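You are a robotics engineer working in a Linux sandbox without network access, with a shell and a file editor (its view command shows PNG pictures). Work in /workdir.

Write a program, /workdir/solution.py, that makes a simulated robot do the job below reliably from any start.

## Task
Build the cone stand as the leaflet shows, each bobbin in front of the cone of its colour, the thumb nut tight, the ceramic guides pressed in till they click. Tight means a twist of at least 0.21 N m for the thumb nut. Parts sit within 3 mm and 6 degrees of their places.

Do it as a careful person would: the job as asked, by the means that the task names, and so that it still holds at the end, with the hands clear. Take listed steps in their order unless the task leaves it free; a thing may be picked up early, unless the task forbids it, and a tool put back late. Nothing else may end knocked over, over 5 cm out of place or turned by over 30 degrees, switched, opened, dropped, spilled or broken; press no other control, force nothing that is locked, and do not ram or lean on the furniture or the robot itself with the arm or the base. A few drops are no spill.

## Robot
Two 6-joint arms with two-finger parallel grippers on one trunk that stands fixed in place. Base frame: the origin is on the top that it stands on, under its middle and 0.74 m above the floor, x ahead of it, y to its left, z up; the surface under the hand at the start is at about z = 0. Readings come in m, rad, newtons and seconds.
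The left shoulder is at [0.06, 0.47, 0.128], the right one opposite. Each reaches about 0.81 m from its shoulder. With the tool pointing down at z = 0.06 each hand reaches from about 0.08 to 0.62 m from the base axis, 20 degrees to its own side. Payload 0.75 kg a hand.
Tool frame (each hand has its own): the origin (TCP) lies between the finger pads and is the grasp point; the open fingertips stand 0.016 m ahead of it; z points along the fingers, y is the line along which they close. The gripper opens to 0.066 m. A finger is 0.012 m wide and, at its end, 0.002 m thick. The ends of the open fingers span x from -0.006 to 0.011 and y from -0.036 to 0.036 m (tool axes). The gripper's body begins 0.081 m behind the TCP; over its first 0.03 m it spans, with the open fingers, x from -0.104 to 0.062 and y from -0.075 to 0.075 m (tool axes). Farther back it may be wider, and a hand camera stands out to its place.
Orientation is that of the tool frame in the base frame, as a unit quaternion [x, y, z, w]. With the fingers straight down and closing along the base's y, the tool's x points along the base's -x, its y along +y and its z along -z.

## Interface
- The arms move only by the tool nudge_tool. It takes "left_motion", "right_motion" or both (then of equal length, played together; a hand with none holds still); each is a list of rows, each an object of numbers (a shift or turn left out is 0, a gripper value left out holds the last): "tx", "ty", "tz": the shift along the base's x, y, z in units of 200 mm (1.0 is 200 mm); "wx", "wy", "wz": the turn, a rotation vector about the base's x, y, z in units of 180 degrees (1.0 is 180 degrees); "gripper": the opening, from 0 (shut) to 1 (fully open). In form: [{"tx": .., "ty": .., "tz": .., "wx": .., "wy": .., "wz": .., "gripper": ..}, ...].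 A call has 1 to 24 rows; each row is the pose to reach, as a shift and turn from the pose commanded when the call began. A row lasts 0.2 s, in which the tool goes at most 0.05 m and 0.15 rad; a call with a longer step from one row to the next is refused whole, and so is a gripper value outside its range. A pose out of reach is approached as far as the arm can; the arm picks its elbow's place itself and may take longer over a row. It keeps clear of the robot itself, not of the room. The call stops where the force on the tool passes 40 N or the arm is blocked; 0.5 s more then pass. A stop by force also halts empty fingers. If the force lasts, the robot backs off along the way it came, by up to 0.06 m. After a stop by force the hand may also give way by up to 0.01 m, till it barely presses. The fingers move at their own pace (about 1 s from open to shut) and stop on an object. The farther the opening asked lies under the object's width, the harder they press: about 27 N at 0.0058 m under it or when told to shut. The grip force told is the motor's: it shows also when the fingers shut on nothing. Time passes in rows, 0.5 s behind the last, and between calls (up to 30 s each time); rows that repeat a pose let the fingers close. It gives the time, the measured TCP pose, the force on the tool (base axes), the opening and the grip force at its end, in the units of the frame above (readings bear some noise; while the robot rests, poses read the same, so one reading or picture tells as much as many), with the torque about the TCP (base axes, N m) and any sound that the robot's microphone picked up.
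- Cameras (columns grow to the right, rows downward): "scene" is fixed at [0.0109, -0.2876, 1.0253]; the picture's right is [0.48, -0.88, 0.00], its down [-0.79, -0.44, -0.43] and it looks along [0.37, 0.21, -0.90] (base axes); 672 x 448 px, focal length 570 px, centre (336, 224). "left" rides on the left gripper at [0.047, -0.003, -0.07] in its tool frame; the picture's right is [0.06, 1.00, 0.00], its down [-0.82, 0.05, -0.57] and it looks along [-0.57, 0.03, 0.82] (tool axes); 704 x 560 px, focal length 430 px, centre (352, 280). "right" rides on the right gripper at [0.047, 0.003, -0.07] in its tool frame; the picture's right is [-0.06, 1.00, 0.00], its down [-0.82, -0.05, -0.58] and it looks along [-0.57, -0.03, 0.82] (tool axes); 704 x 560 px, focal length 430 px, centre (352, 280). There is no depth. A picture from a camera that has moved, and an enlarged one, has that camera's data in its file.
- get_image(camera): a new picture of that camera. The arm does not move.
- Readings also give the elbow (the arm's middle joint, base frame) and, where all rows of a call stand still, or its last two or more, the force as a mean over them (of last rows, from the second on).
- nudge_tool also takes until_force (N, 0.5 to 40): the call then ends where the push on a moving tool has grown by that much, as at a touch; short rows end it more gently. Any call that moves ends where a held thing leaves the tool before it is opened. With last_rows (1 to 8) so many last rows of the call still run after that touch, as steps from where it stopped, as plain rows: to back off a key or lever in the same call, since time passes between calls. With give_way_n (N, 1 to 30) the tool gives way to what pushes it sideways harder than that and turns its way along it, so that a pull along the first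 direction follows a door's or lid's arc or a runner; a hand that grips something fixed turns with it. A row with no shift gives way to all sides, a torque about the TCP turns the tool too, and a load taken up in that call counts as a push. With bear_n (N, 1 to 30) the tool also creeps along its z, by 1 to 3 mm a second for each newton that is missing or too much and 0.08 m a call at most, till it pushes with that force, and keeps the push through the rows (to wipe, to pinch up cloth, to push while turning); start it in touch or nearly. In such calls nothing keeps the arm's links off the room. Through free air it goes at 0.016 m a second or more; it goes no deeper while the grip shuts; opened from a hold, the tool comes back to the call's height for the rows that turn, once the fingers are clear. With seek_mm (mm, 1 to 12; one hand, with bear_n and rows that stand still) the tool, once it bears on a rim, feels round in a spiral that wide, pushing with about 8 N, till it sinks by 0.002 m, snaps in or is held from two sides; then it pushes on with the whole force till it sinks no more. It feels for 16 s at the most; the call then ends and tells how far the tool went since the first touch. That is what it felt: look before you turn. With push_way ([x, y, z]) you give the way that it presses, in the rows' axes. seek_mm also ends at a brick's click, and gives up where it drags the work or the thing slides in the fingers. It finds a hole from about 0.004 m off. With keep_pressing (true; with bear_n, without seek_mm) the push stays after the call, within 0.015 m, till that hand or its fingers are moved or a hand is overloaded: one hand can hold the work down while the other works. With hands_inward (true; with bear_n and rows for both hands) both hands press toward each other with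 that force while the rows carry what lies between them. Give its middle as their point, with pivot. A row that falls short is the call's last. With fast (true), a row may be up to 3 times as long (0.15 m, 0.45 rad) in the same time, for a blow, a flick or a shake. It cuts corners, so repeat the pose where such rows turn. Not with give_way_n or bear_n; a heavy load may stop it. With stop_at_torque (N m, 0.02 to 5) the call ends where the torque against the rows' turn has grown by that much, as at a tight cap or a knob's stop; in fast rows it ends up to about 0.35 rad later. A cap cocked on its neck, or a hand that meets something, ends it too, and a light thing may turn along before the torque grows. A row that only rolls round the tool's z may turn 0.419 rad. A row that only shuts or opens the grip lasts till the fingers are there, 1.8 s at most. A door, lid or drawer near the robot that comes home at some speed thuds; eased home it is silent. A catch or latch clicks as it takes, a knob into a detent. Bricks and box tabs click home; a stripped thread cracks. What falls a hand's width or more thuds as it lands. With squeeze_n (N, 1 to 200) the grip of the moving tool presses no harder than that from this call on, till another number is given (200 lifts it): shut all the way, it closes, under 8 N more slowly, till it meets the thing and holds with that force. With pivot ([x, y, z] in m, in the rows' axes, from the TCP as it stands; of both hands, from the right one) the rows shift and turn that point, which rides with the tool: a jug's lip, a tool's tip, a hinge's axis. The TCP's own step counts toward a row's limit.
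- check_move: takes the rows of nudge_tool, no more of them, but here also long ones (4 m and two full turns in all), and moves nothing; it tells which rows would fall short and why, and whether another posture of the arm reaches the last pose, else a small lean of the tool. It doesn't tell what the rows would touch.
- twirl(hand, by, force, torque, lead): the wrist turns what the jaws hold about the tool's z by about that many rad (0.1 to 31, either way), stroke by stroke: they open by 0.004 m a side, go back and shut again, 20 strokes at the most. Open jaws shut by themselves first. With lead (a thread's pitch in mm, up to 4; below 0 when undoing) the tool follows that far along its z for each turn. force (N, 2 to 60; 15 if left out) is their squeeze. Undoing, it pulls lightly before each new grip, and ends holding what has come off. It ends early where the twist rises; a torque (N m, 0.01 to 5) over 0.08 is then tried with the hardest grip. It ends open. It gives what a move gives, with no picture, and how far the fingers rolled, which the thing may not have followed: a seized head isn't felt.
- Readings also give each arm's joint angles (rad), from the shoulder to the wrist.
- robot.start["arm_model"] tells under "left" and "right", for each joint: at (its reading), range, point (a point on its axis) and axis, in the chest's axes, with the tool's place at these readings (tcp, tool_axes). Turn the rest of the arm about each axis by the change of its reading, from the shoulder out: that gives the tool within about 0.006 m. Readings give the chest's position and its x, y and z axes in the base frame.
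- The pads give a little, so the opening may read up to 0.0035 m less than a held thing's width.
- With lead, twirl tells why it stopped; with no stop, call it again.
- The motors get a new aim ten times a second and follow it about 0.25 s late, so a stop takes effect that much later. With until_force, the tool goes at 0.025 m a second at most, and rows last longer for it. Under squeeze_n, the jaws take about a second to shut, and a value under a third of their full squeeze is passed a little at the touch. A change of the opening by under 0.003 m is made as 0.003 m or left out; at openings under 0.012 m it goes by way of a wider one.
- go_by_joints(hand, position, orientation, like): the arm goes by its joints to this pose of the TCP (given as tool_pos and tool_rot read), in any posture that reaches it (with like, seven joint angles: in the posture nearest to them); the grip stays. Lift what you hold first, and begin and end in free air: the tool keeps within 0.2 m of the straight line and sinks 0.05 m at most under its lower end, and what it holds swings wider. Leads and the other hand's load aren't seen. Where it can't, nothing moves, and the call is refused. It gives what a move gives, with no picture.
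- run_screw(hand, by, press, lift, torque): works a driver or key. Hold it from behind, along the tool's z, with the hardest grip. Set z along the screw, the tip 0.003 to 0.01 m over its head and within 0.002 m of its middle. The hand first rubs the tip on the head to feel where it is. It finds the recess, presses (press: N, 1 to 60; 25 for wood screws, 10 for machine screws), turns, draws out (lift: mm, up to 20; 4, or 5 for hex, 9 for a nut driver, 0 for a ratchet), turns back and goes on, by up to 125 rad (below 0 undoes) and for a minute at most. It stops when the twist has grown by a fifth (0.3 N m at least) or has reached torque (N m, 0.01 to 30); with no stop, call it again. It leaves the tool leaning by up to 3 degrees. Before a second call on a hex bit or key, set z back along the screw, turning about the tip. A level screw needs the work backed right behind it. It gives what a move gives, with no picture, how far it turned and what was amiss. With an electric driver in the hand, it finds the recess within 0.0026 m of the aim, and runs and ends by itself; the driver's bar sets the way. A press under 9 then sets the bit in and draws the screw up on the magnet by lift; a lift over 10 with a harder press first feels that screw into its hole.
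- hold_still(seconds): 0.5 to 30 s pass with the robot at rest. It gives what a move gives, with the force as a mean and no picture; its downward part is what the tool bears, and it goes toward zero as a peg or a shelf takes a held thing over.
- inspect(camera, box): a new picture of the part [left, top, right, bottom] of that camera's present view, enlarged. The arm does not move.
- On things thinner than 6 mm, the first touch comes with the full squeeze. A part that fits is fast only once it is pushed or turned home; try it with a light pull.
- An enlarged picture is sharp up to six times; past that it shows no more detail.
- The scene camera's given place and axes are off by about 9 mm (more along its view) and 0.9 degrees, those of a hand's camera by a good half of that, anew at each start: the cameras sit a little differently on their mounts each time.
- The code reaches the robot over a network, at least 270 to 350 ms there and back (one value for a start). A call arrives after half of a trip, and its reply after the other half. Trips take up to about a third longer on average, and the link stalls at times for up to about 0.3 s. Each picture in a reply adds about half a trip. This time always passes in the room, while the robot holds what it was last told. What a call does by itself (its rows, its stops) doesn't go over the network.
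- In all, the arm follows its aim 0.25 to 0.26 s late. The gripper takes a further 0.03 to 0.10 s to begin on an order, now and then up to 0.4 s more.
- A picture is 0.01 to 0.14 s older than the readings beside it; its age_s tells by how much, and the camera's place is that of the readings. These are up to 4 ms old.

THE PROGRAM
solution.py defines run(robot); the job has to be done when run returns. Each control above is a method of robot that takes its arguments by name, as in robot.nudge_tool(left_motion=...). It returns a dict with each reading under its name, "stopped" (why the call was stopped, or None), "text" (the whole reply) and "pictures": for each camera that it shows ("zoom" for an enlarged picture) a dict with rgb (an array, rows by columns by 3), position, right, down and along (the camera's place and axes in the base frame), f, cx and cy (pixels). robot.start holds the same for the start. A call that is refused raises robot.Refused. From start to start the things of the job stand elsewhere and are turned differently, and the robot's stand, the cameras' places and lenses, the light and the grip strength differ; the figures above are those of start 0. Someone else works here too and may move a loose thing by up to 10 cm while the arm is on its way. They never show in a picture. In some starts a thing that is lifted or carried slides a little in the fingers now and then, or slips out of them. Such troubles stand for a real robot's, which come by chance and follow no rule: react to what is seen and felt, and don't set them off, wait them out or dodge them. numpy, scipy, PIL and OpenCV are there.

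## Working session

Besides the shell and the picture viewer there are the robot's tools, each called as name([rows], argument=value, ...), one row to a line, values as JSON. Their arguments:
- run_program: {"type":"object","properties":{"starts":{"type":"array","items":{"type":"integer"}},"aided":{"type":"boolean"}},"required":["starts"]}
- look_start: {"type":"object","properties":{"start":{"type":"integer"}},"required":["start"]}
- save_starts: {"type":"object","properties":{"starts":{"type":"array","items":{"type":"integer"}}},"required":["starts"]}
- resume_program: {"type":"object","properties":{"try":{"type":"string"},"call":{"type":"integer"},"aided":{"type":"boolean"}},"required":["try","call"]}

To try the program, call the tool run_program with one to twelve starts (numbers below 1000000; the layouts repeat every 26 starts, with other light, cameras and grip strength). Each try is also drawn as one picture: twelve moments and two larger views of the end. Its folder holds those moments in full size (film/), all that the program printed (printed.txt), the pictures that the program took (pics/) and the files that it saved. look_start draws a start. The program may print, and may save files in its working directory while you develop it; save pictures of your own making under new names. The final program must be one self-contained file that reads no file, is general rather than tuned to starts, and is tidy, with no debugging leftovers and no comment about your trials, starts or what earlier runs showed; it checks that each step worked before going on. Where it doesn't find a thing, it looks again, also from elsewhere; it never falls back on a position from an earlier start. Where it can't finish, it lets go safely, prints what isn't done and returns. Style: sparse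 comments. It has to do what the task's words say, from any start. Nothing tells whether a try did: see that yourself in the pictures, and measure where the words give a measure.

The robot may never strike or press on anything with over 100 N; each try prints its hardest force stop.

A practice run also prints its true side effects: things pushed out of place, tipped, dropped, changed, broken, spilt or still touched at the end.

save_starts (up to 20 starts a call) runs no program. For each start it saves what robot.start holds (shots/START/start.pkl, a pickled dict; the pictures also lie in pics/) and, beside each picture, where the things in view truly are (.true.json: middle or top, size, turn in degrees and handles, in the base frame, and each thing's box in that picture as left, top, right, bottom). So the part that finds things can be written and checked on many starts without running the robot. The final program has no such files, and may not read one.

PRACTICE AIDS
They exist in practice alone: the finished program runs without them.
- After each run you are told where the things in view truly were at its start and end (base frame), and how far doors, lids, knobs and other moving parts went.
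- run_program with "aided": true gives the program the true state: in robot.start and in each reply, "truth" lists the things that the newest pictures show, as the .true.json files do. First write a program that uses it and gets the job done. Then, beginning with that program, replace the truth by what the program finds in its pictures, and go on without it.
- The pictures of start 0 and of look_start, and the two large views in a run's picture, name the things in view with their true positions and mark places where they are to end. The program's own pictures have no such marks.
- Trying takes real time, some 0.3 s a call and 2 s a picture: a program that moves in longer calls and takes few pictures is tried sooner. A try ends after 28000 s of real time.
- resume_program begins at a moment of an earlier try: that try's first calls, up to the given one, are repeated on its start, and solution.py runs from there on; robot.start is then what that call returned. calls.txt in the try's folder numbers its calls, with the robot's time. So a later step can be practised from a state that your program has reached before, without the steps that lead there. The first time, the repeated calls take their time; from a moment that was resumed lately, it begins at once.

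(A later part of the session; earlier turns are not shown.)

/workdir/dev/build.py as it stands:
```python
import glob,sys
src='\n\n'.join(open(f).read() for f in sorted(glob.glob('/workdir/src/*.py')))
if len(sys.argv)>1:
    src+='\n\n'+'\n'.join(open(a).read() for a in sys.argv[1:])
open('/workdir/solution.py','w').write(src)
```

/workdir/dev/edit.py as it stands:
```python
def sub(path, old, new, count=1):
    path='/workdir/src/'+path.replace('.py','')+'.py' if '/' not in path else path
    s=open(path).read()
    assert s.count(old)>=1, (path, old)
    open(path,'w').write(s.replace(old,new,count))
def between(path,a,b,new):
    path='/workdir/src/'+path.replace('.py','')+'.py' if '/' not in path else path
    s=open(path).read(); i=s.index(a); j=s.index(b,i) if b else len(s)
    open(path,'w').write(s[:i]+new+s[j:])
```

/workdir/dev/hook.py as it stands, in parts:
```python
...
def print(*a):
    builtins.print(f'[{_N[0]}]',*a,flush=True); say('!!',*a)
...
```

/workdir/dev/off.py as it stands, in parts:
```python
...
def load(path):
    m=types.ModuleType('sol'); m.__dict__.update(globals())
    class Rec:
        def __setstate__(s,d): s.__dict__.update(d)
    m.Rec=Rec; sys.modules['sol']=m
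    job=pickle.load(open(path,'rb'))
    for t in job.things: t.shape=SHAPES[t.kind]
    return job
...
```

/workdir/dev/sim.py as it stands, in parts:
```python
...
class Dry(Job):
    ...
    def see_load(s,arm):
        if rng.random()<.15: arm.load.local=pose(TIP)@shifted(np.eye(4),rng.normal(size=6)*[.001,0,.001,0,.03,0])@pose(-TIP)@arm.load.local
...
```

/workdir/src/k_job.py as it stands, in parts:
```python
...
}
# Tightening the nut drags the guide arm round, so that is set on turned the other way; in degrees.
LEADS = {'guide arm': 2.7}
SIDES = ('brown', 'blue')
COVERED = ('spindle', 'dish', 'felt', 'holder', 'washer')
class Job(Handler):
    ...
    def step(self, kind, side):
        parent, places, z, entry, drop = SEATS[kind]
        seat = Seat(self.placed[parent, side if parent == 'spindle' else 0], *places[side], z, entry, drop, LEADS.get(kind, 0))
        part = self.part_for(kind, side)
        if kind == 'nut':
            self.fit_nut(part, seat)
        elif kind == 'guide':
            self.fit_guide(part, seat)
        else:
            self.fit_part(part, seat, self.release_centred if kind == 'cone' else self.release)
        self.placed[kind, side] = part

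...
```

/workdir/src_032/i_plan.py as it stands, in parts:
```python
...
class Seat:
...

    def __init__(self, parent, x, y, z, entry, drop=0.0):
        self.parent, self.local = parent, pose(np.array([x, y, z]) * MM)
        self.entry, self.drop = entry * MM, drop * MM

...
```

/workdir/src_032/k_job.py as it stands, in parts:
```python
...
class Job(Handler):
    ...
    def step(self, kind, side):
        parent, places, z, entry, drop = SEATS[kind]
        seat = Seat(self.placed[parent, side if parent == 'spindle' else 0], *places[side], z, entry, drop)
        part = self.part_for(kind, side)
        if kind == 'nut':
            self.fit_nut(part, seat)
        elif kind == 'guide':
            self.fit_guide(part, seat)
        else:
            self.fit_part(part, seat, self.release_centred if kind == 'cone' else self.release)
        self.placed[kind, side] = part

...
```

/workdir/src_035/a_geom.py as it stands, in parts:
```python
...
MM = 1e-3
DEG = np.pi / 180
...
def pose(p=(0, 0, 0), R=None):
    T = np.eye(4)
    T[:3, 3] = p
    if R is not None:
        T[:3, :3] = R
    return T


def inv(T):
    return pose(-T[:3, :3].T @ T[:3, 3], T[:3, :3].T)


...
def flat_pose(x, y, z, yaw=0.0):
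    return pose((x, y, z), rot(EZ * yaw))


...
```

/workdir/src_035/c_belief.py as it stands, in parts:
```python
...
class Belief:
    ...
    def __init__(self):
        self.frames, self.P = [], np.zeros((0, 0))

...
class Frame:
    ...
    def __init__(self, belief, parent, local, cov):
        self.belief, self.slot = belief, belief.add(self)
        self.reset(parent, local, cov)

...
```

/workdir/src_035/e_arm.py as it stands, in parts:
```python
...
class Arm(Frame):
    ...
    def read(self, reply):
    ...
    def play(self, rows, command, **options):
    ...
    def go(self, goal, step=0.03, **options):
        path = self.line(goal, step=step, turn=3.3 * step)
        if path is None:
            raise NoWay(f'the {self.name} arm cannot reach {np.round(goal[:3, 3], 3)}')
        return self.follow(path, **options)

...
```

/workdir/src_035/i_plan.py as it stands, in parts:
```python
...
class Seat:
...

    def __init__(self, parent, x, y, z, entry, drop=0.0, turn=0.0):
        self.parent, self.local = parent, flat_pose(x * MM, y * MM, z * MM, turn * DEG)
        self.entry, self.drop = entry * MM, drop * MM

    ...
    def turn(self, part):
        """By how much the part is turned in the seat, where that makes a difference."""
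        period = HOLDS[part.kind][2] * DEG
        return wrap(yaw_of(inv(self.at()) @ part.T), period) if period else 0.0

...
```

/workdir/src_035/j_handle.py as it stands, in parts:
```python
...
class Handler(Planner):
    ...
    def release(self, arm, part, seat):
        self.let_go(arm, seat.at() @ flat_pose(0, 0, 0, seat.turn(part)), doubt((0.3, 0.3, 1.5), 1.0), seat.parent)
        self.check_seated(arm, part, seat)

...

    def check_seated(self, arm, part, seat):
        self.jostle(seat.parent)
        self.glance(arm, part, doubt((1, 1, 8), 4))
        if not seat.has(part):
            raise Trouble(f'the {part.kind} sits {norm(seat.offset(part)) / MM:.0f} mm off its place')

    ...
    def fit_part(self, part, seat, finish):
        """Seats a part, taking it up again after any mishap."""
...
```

```bash
cd /workdir && export OMP_NUM_THREADS=1 && cat > /tmp/e1.py <<'EOF'
exec(open('/workdir/dev/edit.py').read())
sub('k_job', """# Tightening the nut drags the guide arm round, so that is set on turned the other way; in degrees.
LEADS = {'guide arm': 2.7}
""", "")
sub('k_job', "entry, drop, LEADS.get(kind, 0))", "entry, drop)")
sub('k_job', "self.fit_part(part, seat, self.release_centred if kind == 'cone' else self.release)",
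    "self.fit_part(part, seat, {'cone': self.release_centred, 'guide arm': self.release_turned}.get(kind, self.release))")
sub('i_plan', """    def __init__(self, parent, x, y, z, entry, drop=0.0, turn=0.0):
        self.parent, self.local = parent, flat_pose(x * MM, y * MM, z * MM, turn * DEG)
""", """    def __init__(self, parent, x, y, z, entry, drop=0.0):
        self.parent, self.local = parent, pose(np.array([x, y, z]) * MM)
""")
sub('j_handle', """    def check_seated(self, arm, part, seat):""", '''    def release_turned(self, arm, part, seat):
        """Tightening the nut will drag the guide arm round, so it is first turned the other way within its play."""
        for _ in range(3):
            short = 3.2 * DEG - seat.turn(part)
            if short < 0.7 * DEG:
                break
            arm.go(part.T @ flat_pose(0, 0, 0, short) @ inv(part.local), 0.004, learn=False)
            self.see_load(arm)
        self.release(arm, part, seat)

    def check_seated(self, arm, part, seat):''')
EOF
python3 /tmp/e1.py && python3 dev/build.py && python3 dev/sim.py n 1 17 | tail -8; cat dev/x2.py dev/x3.py; cat src/c_belief.py
```

```text
17 17s slide128 c0.62 bob8 bob8 spi-0 spi30 dis8 dis30 fel-0 fel30 hol-0 hol30 con8 con38 mas-0 gui-0 was8 nut-0 gui8 gui-0
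def side_cam(job,target,heading=-75,dist=.2):
    L=job.left
    for tilt in (50,40,30):
        R=hand_axes(heading*DEG,tilt*DEG); eye=target-R@np.array([-np.sin(27*DEG),0,np.cos(27*DEG)])*dist
        T=pose(eye-R@L.camera.local[:3,3],R)
        if L.joints_for(T) is not None: job.travel(L,T,L.FULL); return
    raise Exception('no view')
def run(robot):
    job=restore(robot,'/workdir/runs/032_start173/ck/0533_guide0.pkl')
    seat=Seat(job.placed['guide arm',0],-68,0,2,7,1.5); g=job.part_for('guide',0)
    g.put(seat.at(.0015),doubt(.5,1),seat.parent); g.fitted=True
    for a in job.arms:
        a.read(robot.start); a.command=a.fk(a.q); a.lag.restart(); a.load=None
    side_cam(job,g.middle); v=job.look(job.left); job.track(v)
    go=Arm.go; n=[0]
    def spy(self,goal,*a,**k):
        s=go(self,goal,*a,**k)
        if self is job.right and self.opening<.003:
            z=job.zoom(v,g.at(z=14),.022); n[0]+=1; cv2.imwrite(f'side{n[0]:02d}.png',z.rgb[::-1,::-1,::-1])
        return s
    Arm.go=spy
    job.press(job.right,g,seat)
exec(open('/workdir/dev/x2.py').read().split('def run')[0])
def press2(self, arm, guide, seat):
    outwards = unit(seat.at()[:3, 3] - seat.parent.at(z=2))
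    crown = seat.at(guide.shape.high[2])
    for step in (180, 15):
        holds = [pose(-R @ nail, R) for tilt in (0, 8, 15) for heading in range(0, 360, step)
                 for R in [hand_axes(heading * DEG, tilt * DEG)] for nail in [np.array([4 - 3.3 * np.sign(R[2, 0]) * (tilt > 0), 0, 16.7]) * MM]]
        hold = self.cheapest(arm, guide, crown, holds, 0.025, 0.02)[1]
        if hold is not None:
            break
    print('tilt',np.arctan2(-hold[2,0],-hold[2,2])/DEG,'heading',heading_of(crown@hold)/DEG,hold[:3,3]*1e3)
    def tool(height):
        return seat.at(guide.shape.high[2] + height) @ hold
    self.travel(arm, tool(0.018), 0.025)
    self.glance(arm, guide, doubt((1, 1, 3), 2))
    arm.grip(0, squeeze_n=200)
    arm.settle(tool(0.005))
    snaps, rest = arm.snaps, arm.force[2]
    for depth in spaced(0.004, 0.032, 0.004):
        stopped = arm.go(pose(outwards * min(0.3 * depth, 0.005)) @ tool(-depth), 0.003, learn=False)
        print(depth,arm.force,arm.snaps-snaps)
        if stopped or arm.snaps > snaps or arm.force[2] - rest > 30:
            break
    arm.go(tool(0.015), 0.008, learn=False)
def run(robot):
    job=restore(robot,'/workdir/runs/032_start173/ck/0533_guide0.pkl')
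    seat=Seat(job.placed['guide arm',0],-68,0,2,7,1.5); g=job.part_for('guide',0)
    g.put(seat.at(.0015),doubt(.5,1),seat.parent); g.fitted=True
    for a in job.arms:
        a.read(robot.start); a.command=a.fk(a.q); a.lag.restart(); a.load=None
    side_cam(job,g.middle); v=job.look(job.left); job.track(v)
    go=Arm.go; n=[0]
    def spy(self,goal,*a,**k):
        s=go(self,goal,*a,**k)
        if self is job.right and self.opening<.003:
            z=job.zoom(v,g.at(z=14),.022); n[0]+=1; cv2.imwrite(f'side{n[0]:02d}.png',z.rgb[::-1,::-1,::-1])
        return s
    Arm.go=spy
    press2(job,job.right,g,seat)
# ---------------------------------------------------------------- what is believed

def doubt(shift, turn=0.0, pivot=(0, 0, 0)):
    """The covariance of a pose that may be off by so many mm and degrees, turning about a point beside its origin."""
    L = np.diag(np.r_[np.ones(3) * shift * MM, np.ones(3) * turn * DEG])
    L[:3, 3:] = cross_matrix(pivot) @ L[3:, 3:]
    return L @ L.T


class Belief:
    """One Kalman filter over the errors of all frames: joints, hands, cameras and things."""

    def __init__(self):
        self.frames, self.P = [], np.zeros((0, 0))

    def add(self, frame):
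        self.frames.append(frame)
        self.P = np.pad(self.P, (0, 6))
        return slice(len(self.P) - 6, len(self.P))

    def factor(self, H):
        """Writes the errors H x as L z with z of unit spread; G z is then the error of all frames."""
        scale = np.tile(np.repeat([1.0, 0.05], 3), len(H) // 6)[:, None]
        PH = self.P @ (H * scale).T
        value, axes = np.linalg.eigh(H * scale @ PH)
        keep = value > (0.01 * MM) ** 2
        size, axes = np.sqrt(value[keep]), axes[:, keep]
        return axes * size / scale, PH @ axes / size

    def update(self, G, z, cov):
        step = G @ z
        for frame in self.frames:
            frame.correct(step[frame.slot])
        self.P -= G @ (np.eye(len(z)) - cov) @ G.T


class Frame:
    """A pose that rides on a parent. Its error is a shift and a turn in the parent's axes."""

    def __init__(self, belief, parent, local, cov):
        self.belief, self.slot = belief, belief.add(self)
        self.reset(parent, local, cov)

    def reset(self, parent, local, cov):
        self.parent, self.local = parent, local.copy()
        self.fade(0.0, cov)

    def fade(self, kept, cov):
        P = self.belief.P
        P[self.slot] *= kept
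        P[:, self.slot] *= kept
        P[self.slot, self.slot] += cov

    def loosen(self, cov):
        self.fade(1.0, cov)

    def tie(self, M):
        """Adds M x to this frame's error."""
        P = self.belief.P
        P[self.slot] += M @ P
        P[:, self.slot] += P @ M.T

    def correct(self, step):
        self.local = shifted(self.local, step)

    @property
    def T(self):
        return self.local if self.parent is None else self.parent.T @ self.local

    def motion(self, point):
        """How a point on this frame moves and turns with the errors of all frames."""
        if self.parent is None:
            M, R = np.zeros((6, len(self.belief.P))), np.eye(3)
        else:
            M, R = self.parent.motion(point), self.parent.T[:3, :3]
        M[:, self.slot] += np.block([[R, cross_matrix(self.T[:3, 3] - point) @ R], [0 * R, R]])
        return M

    def rides_on(self, frame):
        return self is frame or (isinstance(self.parent, Frame) and self.parent.rides_on(frame))


class Thing(Frame):
    def __init__(self, belief, kind):
        super().__init__(belief, None, np.eye(4), doubt(0))
        self.kind, self.shape = kind, SHAPES.get(kind)
        self.large = kind in ('base', 'left tray', 'right tray')
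        self.known = self.fitted = self.sought = False
        self.colour = self.arm = self.home = None
        self.support = 0.0

    def put(self, T, cov, parent=None):
        self.reset(parent, T if parent is None else inv(parent.T) @ T, cov)
        self.known = True

    def at(self, x=0.0, y=0.0, z=0.0):
        return apply(self.T, np.array([x, y, z]) * MM)

    @property
    def axis(self):
        return self.T[:3, 2]

    @property
    def middle(self):
        return apply(self.T, self.shape.centre)
```

```bash
cd /workdir && export OMP_NUM_THREADS=1 && python3 dev/build.py dev/hook.py && grep -h "holder" runs/*_start31/log.txt runs/*_start109/log.txt runs/035_start213/log.txt 2>/dev/null | grep -E "FOUND|plan|not found" | head -20; python3 - <<'EOF'
import json,glob
for f in sorted(glob.glob('/workdir/shots/5/pics/*scene*.true.json')+glob.glob('/workdir/shots/31/pics/*scene*.true.json')):
    d=json.load(open(f))
    t=d if isinstance(d,list) else d.get('things',d)
    for x in t:
        if 'holder' in json.dumps(x) : print(f,str(x)[:300])
EOF
```

```text
  [19] FOUND holder [277. 195.  28.] tilt 0 white
  [56] FOUND holder [455. 193.  15.] tilt 74 None
plan holder left Seat tilt 23 take -110 at [276. 194.  27.] 1.0s
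  [332] FOUND holder [467.  81.  12.] tilt 97 None
  [338] FOUND holder [500.  11.  12.] tilt 97 white
  [23] FOUND holder [276. 196.  28.] tilt 0 white
  [64] FOUND holder [500.  13.  12.] tilt 97 white
plan holder left Seat tilt 23 take -108 at [276. 195.  28.] 1.1s
plan holder left Spot tilt -120 take 171 at [501.  12.  12.] 19.0s
plan holder left Spot tilt 90 take 103 at [152. 120.  12.] 8.2s
plan holder left Seat tilt 60 take -74 at [148. 120.  12.] 0.3s
  [21] FOUND holder [278. 196.  26.] tilt 0 white
  [24] not found holder
  [29] not found holder
  [34] not found holder
  [39] not found holder
  [44] not found holder
  [49] not found holder
  [54] not found holder
  [59] not found holder
/workdir/shots/31/pics/000_scene.true.json {'name': 'cone holder', 'centre': [0.28, 0.196, 0.027], 'size': [0.028, 0.028, 0.036], 'yaw': 34.0, 'tilt': 0, 'foot_top_z': [0.009, 0.045], 'box': [231, 158, 244, 177]}
/workdir/shots/31/pics/000_scene.true.json {'name': 'cone holder', 'centre': [0.507, 0.015, 0.011], 'size': [0.028, 0.028, 0.036], 'yaw': 79.0, 'tilt': 97, 'foot_top_z': [-0.008, 0.03], 'box': [370, 161, 380, 174]}
/workdir/shots/5/pics/000_scene.true.json {'name': 'cone holder', 'centre': [0.28, 0.196, 0.027], 'size': [0.028, 0.028, 0.036], 'yaw': 34.0, 'tilt': 0, 'foot_top_z': [0.009, 0.045], 'box': [170, 205, 188, 223]}
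/workdir/shots/5/pics/000_scene.true.json {'name': 'cone holder', 'centre': [0.507, 0.015, 0.011], 'size': [0.028, 0.028, 0.036], 'yaw': 79.0, 'tilt': 97, 'foot_top_z': [-0.008, 0.03], 'box': [310, 136, 330, 158]}
```

run_program(starts=[239,249,252,236,240,250,256,235,246,255,241,251])

```text
start 239: the program ran to its end; ended at 1670 s after 793 calls; force stops 0; side effects: none; picture: runs/036_start239/film.png
truly, at the start (base frame, m): cone stand base middle [0.357, -0.152, 0.021], turned 6.0 degrees; square mast middle [0.424, -0.476, 0.121], turned -91.0 degrees; spindle middle [0.355, 0.04, 0.062], turned 90.0 degrees; cone dish middle [0.355, 0.215, 0.015], turned 90.0 degrees; felt pad middle [0.273, 0.112, 0.02], turned 90.0 degrees; cone holder middle [0.28, 0.196, 0.027], turned 34.0 degrees; brown thread cone middle [0.44, 0.125, 0.05], turned 90.0 degrees; large brown bobbin middle [0.349, -0.489, 0.015], turned 89.0 degrees; spindle middle [0.435, 0.04, 0.062], turned 90.0 degrees; cone dish middle [0.355, 0.125, 0.015], turned 90.0 degrees; felt pad middle [0.273, 0.034, 0.02], turned 90.0 degrees; cone holder middle [0.507, 0.015, 0.011], turned 79.0 degrees; blue thread cone middle [0.44, 0.215, 0.05], turned 90.0 degrees; large blue bobbin middle [0.35, -0.434, 0.015], turned 89.0 degrees; guide arm middle [0.275, -0.402, 0.022], turned -91.0 degrees; thick washer middle [0.421, -0.401, 0.019], turned 89.0 degrees
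truly, at the end (base frame, m): cone stand base middle [0.236, -0.09, 0.021], turned 7.0 degrees; square mast middle [0.234, -0.08, 0.126], turned -83.0 degrees; spindle middle [0.167, -0.088, 0.067], turned 83.0 degrees; cone dish middle [0.302, -0.072, 0.037], turned 91.0 degrees; brown thread cone middle [0.166, -0.088, 0.083], turned 71.0 degrees; large brown bobbin middle [0.215, -0.137, 0.02], turned -66.0 degrees; spindle middle [0.302, -0.071, 0.067], turned 41.0 degrees; cone dish middle [0.167, -0.088, 0.037], turned 16.0 degrees; felt pad middle [0.167, -0.087, 0.039], turned 83.0 degrees; cone holder middle [0.302, -0.072, 0.06], turned -3.0 degrees; blue thread cone middle [0.302, -0.072, 0.083], turned 83.0 degrees; large blue bobbin middle [0.267, -0.131, 0.02], turned 27.0 degrees; guide arm middle [0.234, -0.08, 0.218], turned -172.0 degrees; thick washer middle [0.234, -0.08, 0.225], turned 142.0 degrees; thumb nut middle [0.234, -0.08, 0.236], turned 109.0 degrees; ceramic thread guide middle [0.302, -0.07, 0.224], turned 122.0 degrees
[164] the fingers do not get round the spindle; trying again
[234] the spindle does not go in; trying again
[394] the fingers do not get round the holder; trying again
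[552] the mast does not go in; trying again
[720] twist 0.28
[786] skew 0.7
[788] skew 1.0
[790] skew 0.9
[792] skew 0.9
[793] The cone stand is built.

start 249: the program ran to its end; ended at 1649 s after 599 calls; force stops 13, the hardest at 55 N; side effects: none; picture: runs/036_start249/film.png
truly, at the start (base frame, m): cone stand base middle [0.314, -0.116, 0.021], turned -22.0 degrees; square mast middle [0.453, -0.441, 0.121], turned -69.0 degrees; spindle middle [0.355, 0.09, 0.062], turned 90.0 degrees; cone dish middle [0.355, 0.265, 0.015], turned 90.0 degrees; felt pad middle [0.273, 0.162, 0.02], turned 90.0 degrees; cone holder middle [0.277, 0.285, 0.027], turned 90.0 degrees; brown thread cone middle [0.44, 0.175, 0.05], turned 90.0 degrees; large brown bobbin middle [0.397, -0.467, 0.015], turned 45.0 degrees; spindle middle [0.435, 0.09, 0.062], turned 90.0 degrees; cone dish middle [0.355, 0.175, 0.015], turned 90.0 degrees; felt pad middle [0.273, 0.084, 0.02], turned 90.0 degrees; cone holder middle [0.277, 0.228, 0.027], turned 90.0 degrees; blue thread cone middle [0.44, 0.265, 0.05], turned 90.0 degrees; large blue bobbin middle [0.369, -0.43, 0.015], turned 111.0 degrees; guide arm middle [0.288, -0.428, 0.022], turned -69.0 degrees; thick washer middle [0.422, -0.372, 0.019], turned 111.0 degrees
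truly, at the end (base frame, m): cone stand base middle [0.211, -0.074, 0.021], turned 7.0 degrees; square mast middle [0.453, -0.441, 0.121], turned -69.0 degrees; spindle middle [0.143, -0.072, 0.067], turned 49.0 degrees; cone dish middle [0.529, 0.055, 0.04], turned 2.0 degrees; felt pad middle [0.422, 0.129, 0.031], turned 1.0 degrees; cone holder middle [0.514, 0.137, 0.045], turned 1.0 degrees; brown thread cone middle [0.381, -0.071, 0.053], turned -43.0 degrees; large brown bobbin middle [0.191, -0.121, 0.02], turned 94.0 degrees; spindle middle [0.277, -0.056, 0.067], turned -47.0 degrees; cone dish middle [0.439, 0.049, 0.033], turned 3.0 degrees; felt pad middle [0.344, 0.126, 0.025], turned 1.0 degrees; cone holder middle [0.487, 0.13, 0.043], turned 1.0 degrees; blue thread cone middle [0.491, -0.128, 0.021], turned -14.0 degrees; large blue bobbin middle [0.243, -0.115, 0.02], turned 141.0 degrees; guide arm middle [0.288, -0.428, 0.022], turned -69.0 degrees; thick washer middle [0.422, -0.372, 0.019], turned 111.0 degrees
[156] >> nudge_tool stopped in row 10 (left hand): the held thing left the tool; the commanded  None
[156] the spindle slipped in the fingers; trying again
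[273] the dish does not show where it should be; trying again
[314] the dish does not show where it should be; trying again
[321] >> nudge_tool stopped in row 3 (right hand): the force on the tool passed its limit at 46 None
[322] >> nudge_tool stopped in row 4 (right hand): the force on the tool passed its limit at 48 None
[324] >> nudge_tool stopped in row 3 (right hand): the force on the tool passed its limit at 49 None
[326] >> nudge_tool stopped in row 4 (right hand): the force on the tool passed its limit at 55 None
[326] the fingers do not get round the dish; trying again
[336] the dish does not show where it should be; trying again
[343] the dish does not show where it should be; trying again
[350] >> nudge_tool stopped in row 4 (right hand): the force on the tool passed its limit at 40 None
[351] >> nudge_tool stopped in row 4 (right hand): the force on the tool passed its limit at 40 None
[352] >> nudge_tool stopped in row 5 (right hand): the force on the tool passed its limit at 40 None
[355] >> nudge_tool stopped in row 4 (right hand): the force on the tool passed its limit at 52 None
[355] the fingers do not get round the dish; trying again
[370] the dish does not show where it should be; trying again
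[390] >> nudge_tool stopped in row 3 (right hand): the force on the tool passed its limit at 48 None
[391] >> nudge_tool stopped in row 4 (right hand): the force on the tool passed its limit at 42 None
[392] >> nudge_tool stopped in row 3 (right hand): the force on the tool passed its limit at 43 None
[393] >> nudge_tool stopped in row 4 (right hand): the force on the tool passed its limit at 40 None
[395] >> nudge_tool stopped in row 5 (right hand): the force on the tool passed its limit at 54 None
[395] the fingers do not get round the dish; trying again
[490] the dish does not show where it should be; trying again
[596] the fingers do not get round the dish; trying again
[598] Stopped: the dish could not be fitted
[599] Not done: dish 1 is not fitted; dish 2 is not fitted; felt 1 is not fitted; felt 2 is not fitted; holder 1 is not fitted; holder 2 is not fitted; cone 1 is not fitted; cone 2 is not fitted; mast 1 is not fitted; guide arm 1 is not fitted; washer 1 is not fitted; nut 1 is not fitted; guide 1 is not fitted; guide 2 is not fitted

start 252: the program ran to its end; ended at 1171 s after 565 calls; force stops 0; side effects: none; picture: runs/036_start252/film.png
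truly, at the start (base frame, m): cone stand base middle [0.363, -0.111, 0.021], turned 180.0 degrees; square mast middle [0.436, -0.39, 0.121], turned -79.0 degrees; spindle middle [0.316, 0.131, 0.062], turned 74.0 degrees; cone dish middle [0.363, 0.299, 0.015], turned 74.0 degrees; felt pad middle [0.256, 0.222, 0.02], turned 74.0 degrees; cone holder middle [0.293, 0.34, 0.027], turned 74.0 degrees; brown thread cone middle [0.42, 0.189, 0.05], turned 74.0 degrees; large brown bobbin middle [0.366, -0.42, 0.015], turned 101.0 degrees; spindle middle [0.393, 0.109, 0.062], turned 74.0 degrees; cone dish middle [0.339, 0.212, 0.015], turned 74.0 degrees; felt pad middle [0.235, 0.147, 0.02], turned 74.0 degrees; cone holder middle [0.278, 0.285, 0.027], turned 74.0 degrees; blue thread cone middle [0.445, 0.276, 0.05], turned 74.0 degrees; large blue bobbin middle [0.355, -0.366, 0.015], turned 101.0 degrees; guide arm middle [0.275, -0.351, 0.022], turned -79.0 degrees; thick washer middle [0.417, -0.318, 0.019], turned 101.0 degrees
truly, at the end (base frame, m): cone stand base middle [0.232, -0.058, 0.021], turned -167.0 degrees; square mast middle [0.235, -0.068, 0.126], turned 13.0 degrees; cone dish middle [0.168, -0.082, 0.037], turned 87.0 degrees; brown thread cone middle [0.301, -0.053, 0.083], turned 4.0 degrees; large brown bobbin middle [0.248, -0.009, 0.02], turned -174.0 degrees; spindle middle [0.168, -0.082, 0.067], turned 43.0 degrees; cone dish middle [0.301, -0.053, 0.037], turned 2.0 degrees; felt pad middle [0.301, -0.053, 0.039], turned 124.0 degrees; blue thread cone middle [0.168, -0.084, 0.083], turned 62.0 degrees; large blue bobbin middle [0.197, -0.02, 0.02], turned 159.0 degrees; guide arm middle [0.235, -0.067, 0.218], turned -168.0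 degrees; thumb nut middle [0.235, -0.068, 0.236], turned 109.0 degrees; ceramic thread guide middle [0.168, -0.082, 0.224], turned 138.0 degrees; ceramic thread guide middle [0.301, -0.053, 0.224], turned 65.0 degrees; flannel middle [0.296, 0.495, 0.021], its own corners [[0.317, 0.485, 0.001], [0.221, 0.517, 0.001], [0.352, 0.422, 0.029], [0.426, 0.438, 0.005]], 25% lying open; mast parts board middle [0.34, -0.339, 0.02], turned -78.0 degrees
[496] twist 0.28
[562] skew -0.4
[564] skew -0.4
[565] The cone stand is built.

start 236: the program ran to its end; ended at 1398 s after 699 calls; force stops 0; side effects: none; picture: runs/036_start236/film.png
truly, at the start (base frame, m): cone stand base middle [0.367, -0.016, 0.021], turned 22.0 degrees; square mast middle [0.439, -0.385, 0.121], turned -96.0 degrees; spindle middle [0.355, 0.14, 0.062], turned 90.0 degrees; cone dish middle [0.355, 0.315, 0.015], turned 90.0 degrees; felt pad middle [0.273, 0.212, 0.02], turned 90.0 degrees; cone holder middle [0.274, 0.391, 0.011], turned -33.0 degrees; brown thread cone middle [0.44, 0.225, 0.05], turned 90.0 degrees; large brown bobbin middle [0.363, -0.393, 0.015], turned 84.0 degrees; spindle middle [0.435, 0.14, 0.062], turned 90.0 degrees; cone dish middle [0.355, 0.225, 0.015], turned 90.0 degrees; felt pad middle [0.273, 0.134, 0.02], turned 90.0 degrees; cone holder middle [0.277, 0.278, 0.027], turned 90.0 degrees; blue thread cone middle [0.44, 0.315, 0.05], turned 90.0 degrees; large blue bobbin middle [0.355, -0.324, 0.015], turned -10.0 degrees; guide arm middle [0.297, -0.3, 0.022], turned -96.0 degrees; thick washer middle [0.442, -0.31, 0.019], turned 84.0 degrees
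truly, at the end (base frame, m): cone stand base middle [0.22, -0.08, 0.021], turned 21.0 degrees; square mast middle [0.217, -0.071, 0.126], turned 19.0 degrees; cone dish middle [0.28, -0.047, 0.037], turned -32.0 degrees; felt pad middle [0.28, -0.047, 0.039], turned 135.0 degrees; cone holder middle [0.28, -0.046, 0.06], turned -123.0 degrees; brown thread cone middle [0.154, -0.095, 0.083], turned -28.0 degrees; large brown bobbin middle [0.212, -0.131, 0.02], turned -175.0 degrees; spindle middle [0.281, -0.047, 0.067], turned 68.0 degrees; cone dish middle [0.153, -0.095, 0.037], turned -39.0 degrees; felt pad middle [0.153, -0.095, 0.039], turned 97.0 degrees; blue thread cone middle [0.281, -0.047, 0.083], turned 83.0 degrees; large blue bobbin middle [0.261, -0.114, 0.02], turned 46.0 degrees; guide arm middle [0.217, -0.071, 0.218], turned -158.0 degrees; thick washer middle [0.217, -0.071, 0.225], turned 74.0 degrees; thumb nut middle [0.217, -0.071, 0.236], turned -2.0 degrees; ceramic thread guide middle [0.28, -0.046, 0.224], turned 159.0 degrees
[112] the fingers do not get round the spindle; trying again
[166] the spindle does not go in; trying again
[598] twist 0.34
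[683] skew 3.1
[692] skew 1.1
[694] skew 1.1
[696] skew 1.1
[698] skew 1.1
[699] The cone stand is built.

start 240: the program ran to its end; ended at 1287 s after 651 calls; force stops 0; side effects: none; picture: runs/036_start240/film.png
truly, at the start (base frame, m): cone stand base middle [0.337, -0.045, 0.021], turned 20.0 degrees; square mast middle [0.449, -0.396, 0.121], turned -90.0 degrees; spindle middle [0.333, 0.124, 0.062], turned 83.0 degrees; cone dish middle [0.353, 0.298, 0.015], turned 83.0 degrees; felt pad middle [0.26, 0.205, 0.02], turned 83.0 degrees; cone holder middle [0.293, 0.371, 0.011], turned -5.0 degrees; brown thread cone middle [0.427, 0.199, 0.05], turned 83.0 degrees; large brown bobbin middle [0.374, -0.411, 0.015], turned 90.0 degrees; spindle middle [0.412, 0.115, 0.062], turned 83.0 degrees; cone dish middle [0.343, 0.209, 0.015], turned 83.0 degrees; felt pad middle [0.251, 0.128, 0.02], turned 83.0 degrees; cone holder middle [0.282, 0.302, 0.027], turned -102.0 degrees; blue thread cone middle [0.438, 0.288, 0.05], turned 83.0 degrees; large blue bobbin middle [0.363, -0.339, 0.015], turned 136.0 degrees; guide arm middle [0.298, -0.326, 0.022], turned -90.0 degrees; thick washer middle [0.443, -0.321, 0.019], turned 90.0 degrees
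truly, at the end (base frame, m): cone stand base middle [0.227, -0.08, 0.021], turned 18.0 degrees; square mast middle [0.224, -0.07, 0.126], turned 18.0 degrees; cone dish middle [0.289, -0.049, 0.037], turned -31.0 degrees; felt pad middle [0.289, -0.05, 0.039], turned -1.0 degrees; cone holder middle [0.289, -0.049, 0.06], turned 170.0 degrees; brown thread cone middle [0.158, -0.091, 0.083], turned -40.0 degrees; large brown bobbin middle [0.217, -0.13, 0.02], turned -176.0 degrees; spindle middle [0.289, -0.049, 0.067], turned 57.0 degrees; cone dish middle [0.16, -0.091, 0.037], turned -44.0 degrees; felt pad middle [0.159, -0.092, 0.039], turned 154.0 degrees; cone holder middle [0.159, -0.091, 0.06], turned 176.0 degrees; blue thread cone middle [0.289, -0.05, 0.083], turned -9.0 degrees; large blue bobbin middle [0.266, -0.115, 0.02], turned -171.0 degrees; guide arm middle [0.224, -0.07, 0.218], turned -162.0 degrees; thick washer middle [0.224, -0.069, 0.225], turned 112.0 degrees; thumb nut middle [0.224, -0.07, 0.236], turned 78.0 degrees
[149] the spindle does not go in; trying again
[577] twist 0.35
[646] skew 0.3
[648] skew 0.4
[650] skew 0.3
[651] The cone stand is built.

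start 250: the program ran to its end; ended at 1867 s after 901 calls; force stops 0; side effects: none; picture: runs/036_start250/film.png
truly, at the start (base frame, m): cone stand base middle [0.319, -0.08, 0.021], turned -156.0 degrees; square mast middle [0.429, -0.402, 0.121], turned -87.0 degrees; spindle middle [0.33, 0.126, 0.062], turned 81.0 degrees; cone dish middle [0.358, 0.299, 0.015], turned 81.0 degrees; felt pad middle [0.26, 0.21, 0.02], turned 81.0 degrees; brown thread cone middle [0.427, 0.197, 0.05], turned 81.0 degrees; large brown bobbin middle [0.355, -0.42, 0.015], turned 93.0 degrees; spindle middle [0.409, 0.114, 0.062], turned 81.0 degrees; cone dish middle [0.343, 0.21, 0.015], turned 81.0 degrees; felt pad middle [0.248, 0.133, 0.02], turned 81.0 degrees; cone holder middle [0.257, 0.277, 0.027], turned -132.0 degrees; blue thread cone middle [0.441, 0.286, 0.05], turned 81.0 degrees; large blue bobbin middle [0.336, -0.351, 0.015], turned 118.0 degrees; guide arm middle [0.276, -0.339, 0.022], turned -87.0 degrees; thick washer middle [0.421, -0.327, 0.019], turned 93.0 degrees; thumb nut middle [0.417, -0.257, 0.018], turned 93.0 degrees
truly, at the end (base frame, m): cone stand base middle [0.221, -0.064, 0.021], turned -158.0 degrees; square mast middle [0.225, -0.074, 0.126], turned 22.0 degrees; cone dish middle [0.162, -0.098, 0.037], turned -62.0 degrees; felt pad middle [0.162, -0.098, 0.039], turned -35.0 degrees; cone holder middle [0.162, -0.098, 0.06], turned -27.0 degrees; brown thread cone middle [0.289, -0.049, 0.083], turned 34.0 degrees; large brown bobbin middle [0.229, -0.013, 0.02], turned 179.0 degrees; spindle middle [0.162, -0.099, 0.067], turned 83.0 degrees; cone dish middle [0.289, -0.048, 0.037], turned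 -60.0 degrees; felt pad middle [0.289, -0.048, 0.039], turned 165.0 degrees; blue thread cone middle [0.164, -0.098, 0.083], turned 48.0 degrees; large blue bobbin middle [0.18, -0.032, 0.02], turned -171.0 degrees; guide arm middle [0.226, -0.073, 0.218], turned -159.0 degrees; thick washer middle [0.226, -0.073, 0.225], turned 98.0 degrees; thumb nut middle [0.225, -0.074, 0.236], turned 110.0 degrees; ceramic thread guide middle [0.162, -0.098, 0.224], turned 165.0 degrees
[182] the spindle does not go in; trying again
[230] the spindle does not go in; trying again
[271] the spindle does not go in; trying again
[357] the spindle does not go in; trying again
[806] twist 0.31
[898] skew -0.7
[900] skew -0.6
[901] The cone stand is built.

start 256: the program ran to its end; ended at 1345 s after 661 calls; force stops 0; side effects: none; picture: runs/036_start256/film.png
truly, at the start (base frame, m): cone stand base middle [0.324, 0.0, 0.021], turned -162.0 degrees; square mast middle [0.438, -0.343, 0.121], turned -85.0 degrees; spindle middle [0.355, 0.19, 0.062], turned 90.0 degrees; cone dish middle [0.355, 0.365, 0.015], turned 90.0 degrees; felt pad middle [0.273, 0.262, 0.02], turned 90.0 degrees; cone holder middle [0.203, 0.398, 0.011], turned 103.0 degrees; brown thread cone middle [0.44, 0.275, 0.05], turned 90.0 degrees; large brown bobbin middle [0.364, -0.364, 0.015], turned 95.0 degrees; spindle middle [0.435, 0.19, 0.062], turned 90.0 degrees; cone dish middle [0.355, 0.275, 0.015], turned 90.0 degrees; felt pad middle [0.273, 0.184, 0.02], turned 90.0 degrees; cone holder middle [0.291, 0.339, 0.027], turned 92.0 degrees; blue thread cone middle [0.44, 0.365, 0.05], turned 90.0 degrees; large blue bobbin middle [0.36, -0.309, 0.015], turned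 95.0 degrees; guide arm middle [0.282, -0.286, 0.022], turned -85.0 degrees; thick washer middle [0.426, -0.268, 0.019], turned 95.0 degrees
truly, at the end (base frame, m): cone stand base middle [0.217, -0.059, 0.021], turned -165.0 degrees; square mast middle [0.22, -0.069, 0.126], turned 13.0 degrees; cone dish middle [0.154, -0.087, 0.037], turned -39.0 degrees; felt pad middle [0.154, -0.086, 0.039], turned -165.0 degrees; cone holder middle [0.154, -0.086, 0.06], turned 148.0 degrees; brown thread cone middle [0.285, -0.053, 0.083], turned 16.0 degrees; large brown bobbin middle [0.231, -0.01, 0.02], turned -170.0 degrees; spindle middle [0.154, -0.086, 0.067], turned 52.0 degrees; cone dish middle [0.286, -0.052, 0.037], turned -16.0 degrees; felt pad middle [0.286, -0.052, 0.039], turned 144.0 degrees; blue thread cone middle [0.154, -0.088, 0.083], turned -49.0 degrees; guide arm middle [0.22, -0.069, 0.218], turned -165.0 degrees; thumb nut middle [0.22, -0.069, 0.236], turned 152.0 degrees; ceramic thread guide middle [0.154, -0.087, 0.224], turned 161.0 degrees; ceramic thread guide middle [0.286, -0.051, 0.224], turned -145.0 degrees; flannel middle [0.296, 0.545, 0.021], its own corners [[0.317, 0.534, 0.001], [0.221, 0.567, 0.001], [0.352, 0.472, 0.029], [0.426, 0.488, 0.005]], 25% lying open
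[246] the left arm cannot reach [ 0.159 -0.093  0.071]; trying again
[563] twist 0.30
[646] skew 1.8
[658] skew 0.5
[660] skew 0.4
[661] The cone stand is built.

start 235: the program ran to its end; ended at 1304 s after 668 calls; force stops 0; side effects: none; picture: runs/036_start235/film.png
truly, at the start (base frame, m): cone stand base middle [0.346, -0.155, 0.021], turned -151.0 degrees; square mast middle [0.457, -0.477, 0.121], turned -85.0 degrees; spindle middle [0.353, 0.057, 0.062], turned 87.0 degrees; cone dish middle [0.361, 0.232, 0.015], turned 87.0 degrees; felt pad middle [0.274, 0.133, 0.02], turned 87.0 degrees; cone holder middle [0.284, 0.255, 0.027], turned 87.0 degrees; brown thread cone middle [0.442, 0.138, 0.05], turned 87.0 degrees; large brown bobbin middle [0.383, -0.498, 0.015], turned 95.0 degrees; spindle middle [0.433, 0.053, 0.062], turned 87.0 degrees; cone dish middle [0.357, 0.142, 0.015], turned 87.0 degrees; felt pad middle [0.271, 0.055, 0.02], turned 87.0 degrees; cone holder middle [0.417, 0.199, 0.027], turned 3.0 degrees; blue thread cone middle [0.466, 0.261, 0.05], turned -20.0 degrees; large blue bobbin middle [0.379, -0.444, 0.015], turned 95.0 degrees; guide arm middle [0.302, -0.42, 0.022], turned -85.0 degrees; thick washer middle [0.446, -0.403, 0.019], turned 95.0 degrees
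truly, at the end (base frame, m): cone stand base middle [0.225, -0.06, 0.021], turned 178.0 degrees; square mast middle [0.224, -0.07, 0.126], turned -2.0 degrees; cone dish middle [0.156, -0.068, 0.037], turned 4.0 degrees; felt pad middle [0.156, -0.068, 0.039], turned 20.0 degrees; brown thread cone middle [0.292, -0.074, 0.083], turned 109.0 degrees; large brown bobbin middle [0.252, -0.016, 0.02], turned -169.0 degrees; spindle middle [0.156, -0.068, 0.067], turned 49.0 degrees; cone dish middle [0.292, -0.073, 0.037], turned 45.0 degrees; felt pad middle [0.292, -0.074, 0.039], turned 130.0 degrees; cone holder middle [0.292, -0.073, 0.06], turned -69.0 degrees; blue thread cone middle [0.156, -0.069, 0.083], turned -109.0 degrees; large blue bobbin middle [0.2, -0.014, 0.02], turned 146.0 degrees; guide arm middle [0.224, -0.07, 0.218], turned 175.0 degrees; thick washer middle [0.224, -0.07, 0.225], turned 93.0 degrees; thumb nut middle [0.224, -0.07, 0.236], turned 87.0 degrees; ceramic thread guide middle [0.156, -0.064, 0.224], turned 139.0 degrees
[563] twist 0.37
[630] skew -3.6
[639] skew -2.9
[649] skew -3.0
[659] skew -3.2
[667] skew -3.2
[668] The cone stand is built.

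start 246: the program ran to its end; ended at 1298 s after 673 calls; force stops 0; side effects: none; picture: runs/036_start246/film.png
truly, at the start (base frame, m): cone stand base middle [0.361, -0.199, 0.021], turned 173.0 degrees; square mast middle [0.449, -0.505, 0.121], turned -89.0 degrees; spindle middle [0.344, 0.042, 0.062], turned 84.0 degrees; cone dish middle [0.362, 0.216, 0.015], turned 84.0 degrees; felt pad middle [0.27, 0.122, 0.02], turned 84.0 degrees; cone holder middle [0.287, 0.244, 0.027], turned 84.0 degrees; brown thread cone middle [0.437, 0.117, 0.05], turned 84.0 degrees; large brown bobbin middle [0.374, -0.521, 0.015], turned 91.0 degrees; spindle middle [0.423, 0.033, 0.062], turned 84.0 degrees; cone dish middle [0.353, 0.126, 0.015], turned 84.0 degrees; felt pad middle [0.262, 0.045, 0.02], turned 84.0 degrees; cone holder middle [0.281, 0.187, 0.027], turned 84.0 degrees; blue thread cone middle [0.463, 0.239, 0.05], turned -138.0 degrees; large blue bobbin middle [0.373, -0.466, 0.015], turned 91.0 degrees; guide arm middle [0.298, -0.437, 0.022], turned -89.0 degrees; thick washer middle [0.442, -0.43, 0.019], turned 91.0 degrees
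truly, at the end (base frame, m): cone stand base middle [0.219, -0.067, 0.021], turned 171.0 degrees; square mast middle [0.218, -0.077, 0.126], turned -10.0 degrees; cone dish middle [0.151, -0.066, 0.037], turned 82.0 degrees; felt pad middle [0.151, -0.066, 0.039], turned 23.0 degrees; brown thread cone middle [0.286, -0.088, 0.083], turned 28.0 degrees; large brown bobbin middle [0.252, -0.026, 0.02], turned 89.0 degrees; spindle middle [0.15, -0.067, 0.067], turned 51.0 degrees; cone dish middle [0.285, -0.087, 0.037], turned -15.0 degrees; felt pad middle [0.284, -0.087, 0.039], turned 21.0 degrees; blue thread cone middle [0.151, -0.067, 0.083], turned -160.0 degrees; large blue bobbin middle [0.2, -0.019, 0.02], turned 143.0 degrees; guide arm middle [0.218, -0.077, 0.218], turned 171.0 degrees; thick washer middle [0.218, -0.077, 0.225], turned 97.0 degrees; thumb nut middle [0.218, -0.077, 0.236], turned 57.0 degrees; ceramic thread guide middle [0.151, -0.067, 0.224], turned 142.0 degrees; flannel middle [0.296, 0.395, 0.021], its own corners [[0.317, 0.384, 0.001], [0.221, 0.417, 0.001], [0.352, 0.322, 0.029], [0.426, 0.338, 0.005]], 25% lying open
[107] the fingers do not get round the spindle; trying again
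[596] twist 0.29
[661] skew 1.4
[670] skew -0.1
[672] skew -0.0
[673] The cone stand is built.

start 255: the program ran to its end; ended at 1271 s after 641 calls; force stops 0; side effects: none; picture: runs/036_start255/film.png
truly, at the start (base frame, m): cone stand base middle [0.33, -0.055, 0.021], turned 112.0 degrees; square mast middle [0.44, -0.412, 0.121], turned -89.0 degrees; spindle middle [0.355, 0.14, 0.062], turned 90.0 degrees; cone dish middle [0.355, 0.315, 0.015], turned 90.0 degrees; felt pad middle [0.273, 0.212, 0.02], turned 90.0 degrees; cone holder middle [0.277, 0.335, 0.027], turned 90.0 degrees; brown thread cone middle [0.44, 0.225, 0.05], turned 90.0 degrees; large brown bobbin middle [0.374, -0.403, 0.015], turned 177.0 degrees; spindle middle [0.435, 0.14, 0.062], turned 90.0 degrees; cone dish middle [0.355, 0.225, 0.015], turned 90.0 degrees; felt pad middle [0.273, 0.134, 0.02], turned 90.0 degrees; cone holder middle [0.277, 0.278, 0.027], turned 90.0 degrees; blue thread cone middle [0.431, 0.354, 0.05], turned -158.0 degrees; large blue bobbin middle [0.377, -0.36, 0.015], turned 114.0 degrees; guide arm middle [0.288, -0.345, 0.022], turned -89.0 degrees; thick washer middle [0.433, -0.337, 0.019], turned 91.0 degrees
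truly, at the end (base frame, m): cone stand base middle [0.212, -0.057, 0.021], turned 110.0 degrees; square mast middle [0.202, -0.061, 0.126], turned 20.0 degrees; cone dish middle [0.179, 0.004, 0.037], turned 34.0 degrees; brown thread cone middle [0.225, -0.125, 0.083], turned 26.0 degrees; large brown bobbin middle [0.263, -0.067, 0.02], turned 94.0 degrees; spindle middle [0.179, 0.003, 0.067], turned 62.0 degrees; cone dish middle [0.225, -0.124, 0.037], turned -7.0 degrees; felt pad middle [0.225, -0.124, 0.039], turned 124.0 degrees; blue thread cone middle [0.179, 0.004, 0.083], turned 147.0 degrees; large blue bobbin middle [0.245, -0.018, 0.02], turned 85.0 degrees; guide arm middle [0.202, -0.061, 0.218], turned -70.0 degrees; thick washer middle [0.202, -0.061, 0.225], turned 128.0 degrees; thumb nut middle [0.202, -0.061, 0.236], turned 84.0 degrees; ceramic thread guide middle [0.179, 0.003, 0.224], turned -177.0 degrees; ceramic thread guide middle [0.225, -0.125, 0.224], turned 133.0 degrees; flannel middle [0.296, 0.495, 0.021], its own corners [[0.317, 0.485, 0.001], [0.221, 0.517, 0.001], [0.352, 0.422, 0.029], [0.426, 0.438, 0.005]], 25% lying open
[564] twist 0.29
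[633] skew 0.5
[635] skew 0.5
[637] skew 0.4
[637] skew 0.4
[640] skew 0.3
[641] The cone stand is built.

start 241: the program ran to its end; ended at 1380 s after 675 calls; force stops 0; side effects: none; picture: runs/036_start241/film.png
truly, at the start (base frame, m): cone stand base middle [0.341, -0.158, 0.021], turned 93.0 degrees; square mast middle [0.422, -0.505, 0.121], turned -94.0 degrees; spindle middle [0.355, 0.04, 0.062], turned 90.0 degrees; cone dish middle [0.355, 0.215, 0.015], turned 90.0 degrees; felt pad middle [0.273, 0.112, 0.02], turned 90.0 degrees; cone holder middle [0.251, 0.252, 0.027], turned 26.0 degrees; brown thread cone middle [0.44, 0.125, 0.05], turned 90.0 degrees; large brown bobbin middle [0.346, -0.515, 0.015], turned 86.0 degrees; spindle middle [0.435, 0.04, 0.062], turned 90.0 degrees; cone dish middle [0.355, 0.125, 0.015], turned 90.0 degrees; felt pad middle [0.273, 0.034, 0.02], turned 90.0 degrees; cone holder middle [0.277, 0.178, 0.027], turned 90.0 degrees; blue thread cone middle [0.44, 0.215, 0.05], turned 90.0 degrees; large blue bobbin middle [0.334, -0.458, 0.015], turned -147.0 degrees; guide arm middle [0.277, -0.425, 0.022], turned -94.0 degrees; thick washer middle [0.422, -0.43, 0.019], turned 86.0 degrees
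truly, at the end (base frame, m): cone stand base middle [0.17, -0.051, 0.021], turned 111.0 degrees; square mast middle [0.161, -0.055, 0.126], turned 21.0 degrees; spindle middle [0.185, -0.118, 0.067], turned 23.0 degrees; cone dish middle [0.136, 0.008, 0.037], turned 46.0 degrees; felt pad middle [0.136, 0.008, 0.039], turned 76.0 degrees; brown thread cone middle [0.184, -0.119, 0.083], turned -24.0 degrees; large brown bobbin middle [0.221, -0.059, 0.02], turned -164.0 degrees; spindle middle [0.137, 0.008, 0.067], turned 50.0 degrees; cone dish middle [0.185, -0.119, 0.037], turned 26.0 degrees; felt pad middle [0.185, -0.119, 0.039], turned 164.0 degrees; blue thread cone middle [0.134, 0.008, 0.083], turned 41.0 degrees; large blue bobbin middle [0.203, -0.011, 0.02], turned -89.0 degrees; guide arm middle [0.161, -0.055, 0.218], turned -69.0 degrees; thumb nut middle [0.161, -0.055, 0.236], turned 82.0 degrees; ceramic thread guide middle [0.136, 0.008, 0.224], turned 126.0 degrees; ceramic thread guide middle [0.185, -0.118, 0.224], turned 29.0 degrees
[110] the fingers do not get round the spindle; trying again
[161] the spindle does not go in; trying again
[586] twist 0.34
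[594] the guide does not show where it should be; trying again
[667] skew 0.1
[669] skew 0.1
[671] skew 0.1
[671] skew 0.1
[674] skew 0.1
[675] The cone stand is built.

start 251: the program ran to its end; ended at 1350 s after 668 calls; force stops 0; side effects: none; picture: runs/036_start251/film.png
truly, at the start (base frame, m): cone stand base middle [0.313, -0.063, 0.021], turned -54.0 degrees; square mast middle [0.435, -0.4, 0.121], turned -90.0 degrees; spindle middle [0.355, 0.14, 0.062], turned 90.0 degrees; cone dish middle [0.355, 0.315, 0.015], turned 90.0 degrees; felt pad middle [0.273, 0.212, 0.02], turned 90.0 degrees; cone holder middle [0.277, 0.335, 0.027], turned 90.0 degrees; brown thread cone middle [0.44, 0.225, 0.05], turned 90.0 degrees; large brown bobbin middle [0.36, -0.415, 0.015], turned 90.0 degrees; spindle middle [0.435, 0.14, 0.062], turned 90.0 degrees; cone dish middle [0.355, 0.225, 0.015], turned 90.0 degrees; felt pad middle [0.273, 0.134, 0.02], turned 90.0 degrees; cone holder middle [0.296, 0.284, 0.027], turned 109.0 degrees; blue thread cone middle [0.44, 0.315, 0.05], turned 90.0 degrees; large blue bobbin middle [0.36, -0.36, 0.015], turned 90.0 degrees; guide arm middle [0.285, -0.33, 0.022], turned -90.0 degrees; thick washer middle [0.43, -0.325, 0.019], turned 90.0 degrees
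truly, at the end (base frame, m): cone stand base middle [0.208, -0.064, 0.021], turned -55.0 degrees; square mast middle [0.216, -0.058, 0.126], turned -54.0 degrees; cone dish middle [0.255, -0.114, 0.037], turned 92.0 degrees; felt pad middle [0.255, -0.114, 0.039], turned -17.0 degrees; cone holder middle [0.255, -0.114, 0.06], turned 64.0 degrees; brown thread cone middle [0.177, -0.001, 0.083], turned 38.0 degrees; large brown bobbin middle [0.156, -0.068, 0.02], turned -166.0 degrees; cone dish middle [0.177, -0.002, 0.037], turned 64.0 degrees; cone holder middle [0.177, -0.002, 0.06], turned 69.0 degrees; blue thread cone middle [0.255, -0.115, 0.083], turned -42.0 degrees; large blue bobbin middle [0.186, -0.111, 0.02], turned 148.0 degrees; guide arm middle [0.216, -0.058, 0.218], turned -56.0 degrees; thumb nut middle [0.216, -0.058, 0.236], turned 77.0 degrees; ceramic thread guide middle [0.254, -0.114, 0.224], turned -40.0 degrees; ceramic thread guide middle [0.178, -0.002, 0.224], turned 66.0 degrees; flannel middle [0.296, 0.495, 0.021], its own corners [[0.317, 0.484, 0.001], [0.221, 0.517, 0.001], [0.352, 0.422, 0.029], [0.426, 0.438, 0.005]], 25% lying open
[234] the base does not show where it should be; trying again
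[242] the left hand did not get where it was sent; trying again
[582] twist 0.37
[653] skew -1.4
[663] skew -0.2
[665] skew -0.4
[667] skew -0.4
[668] The cone stand is built.
```

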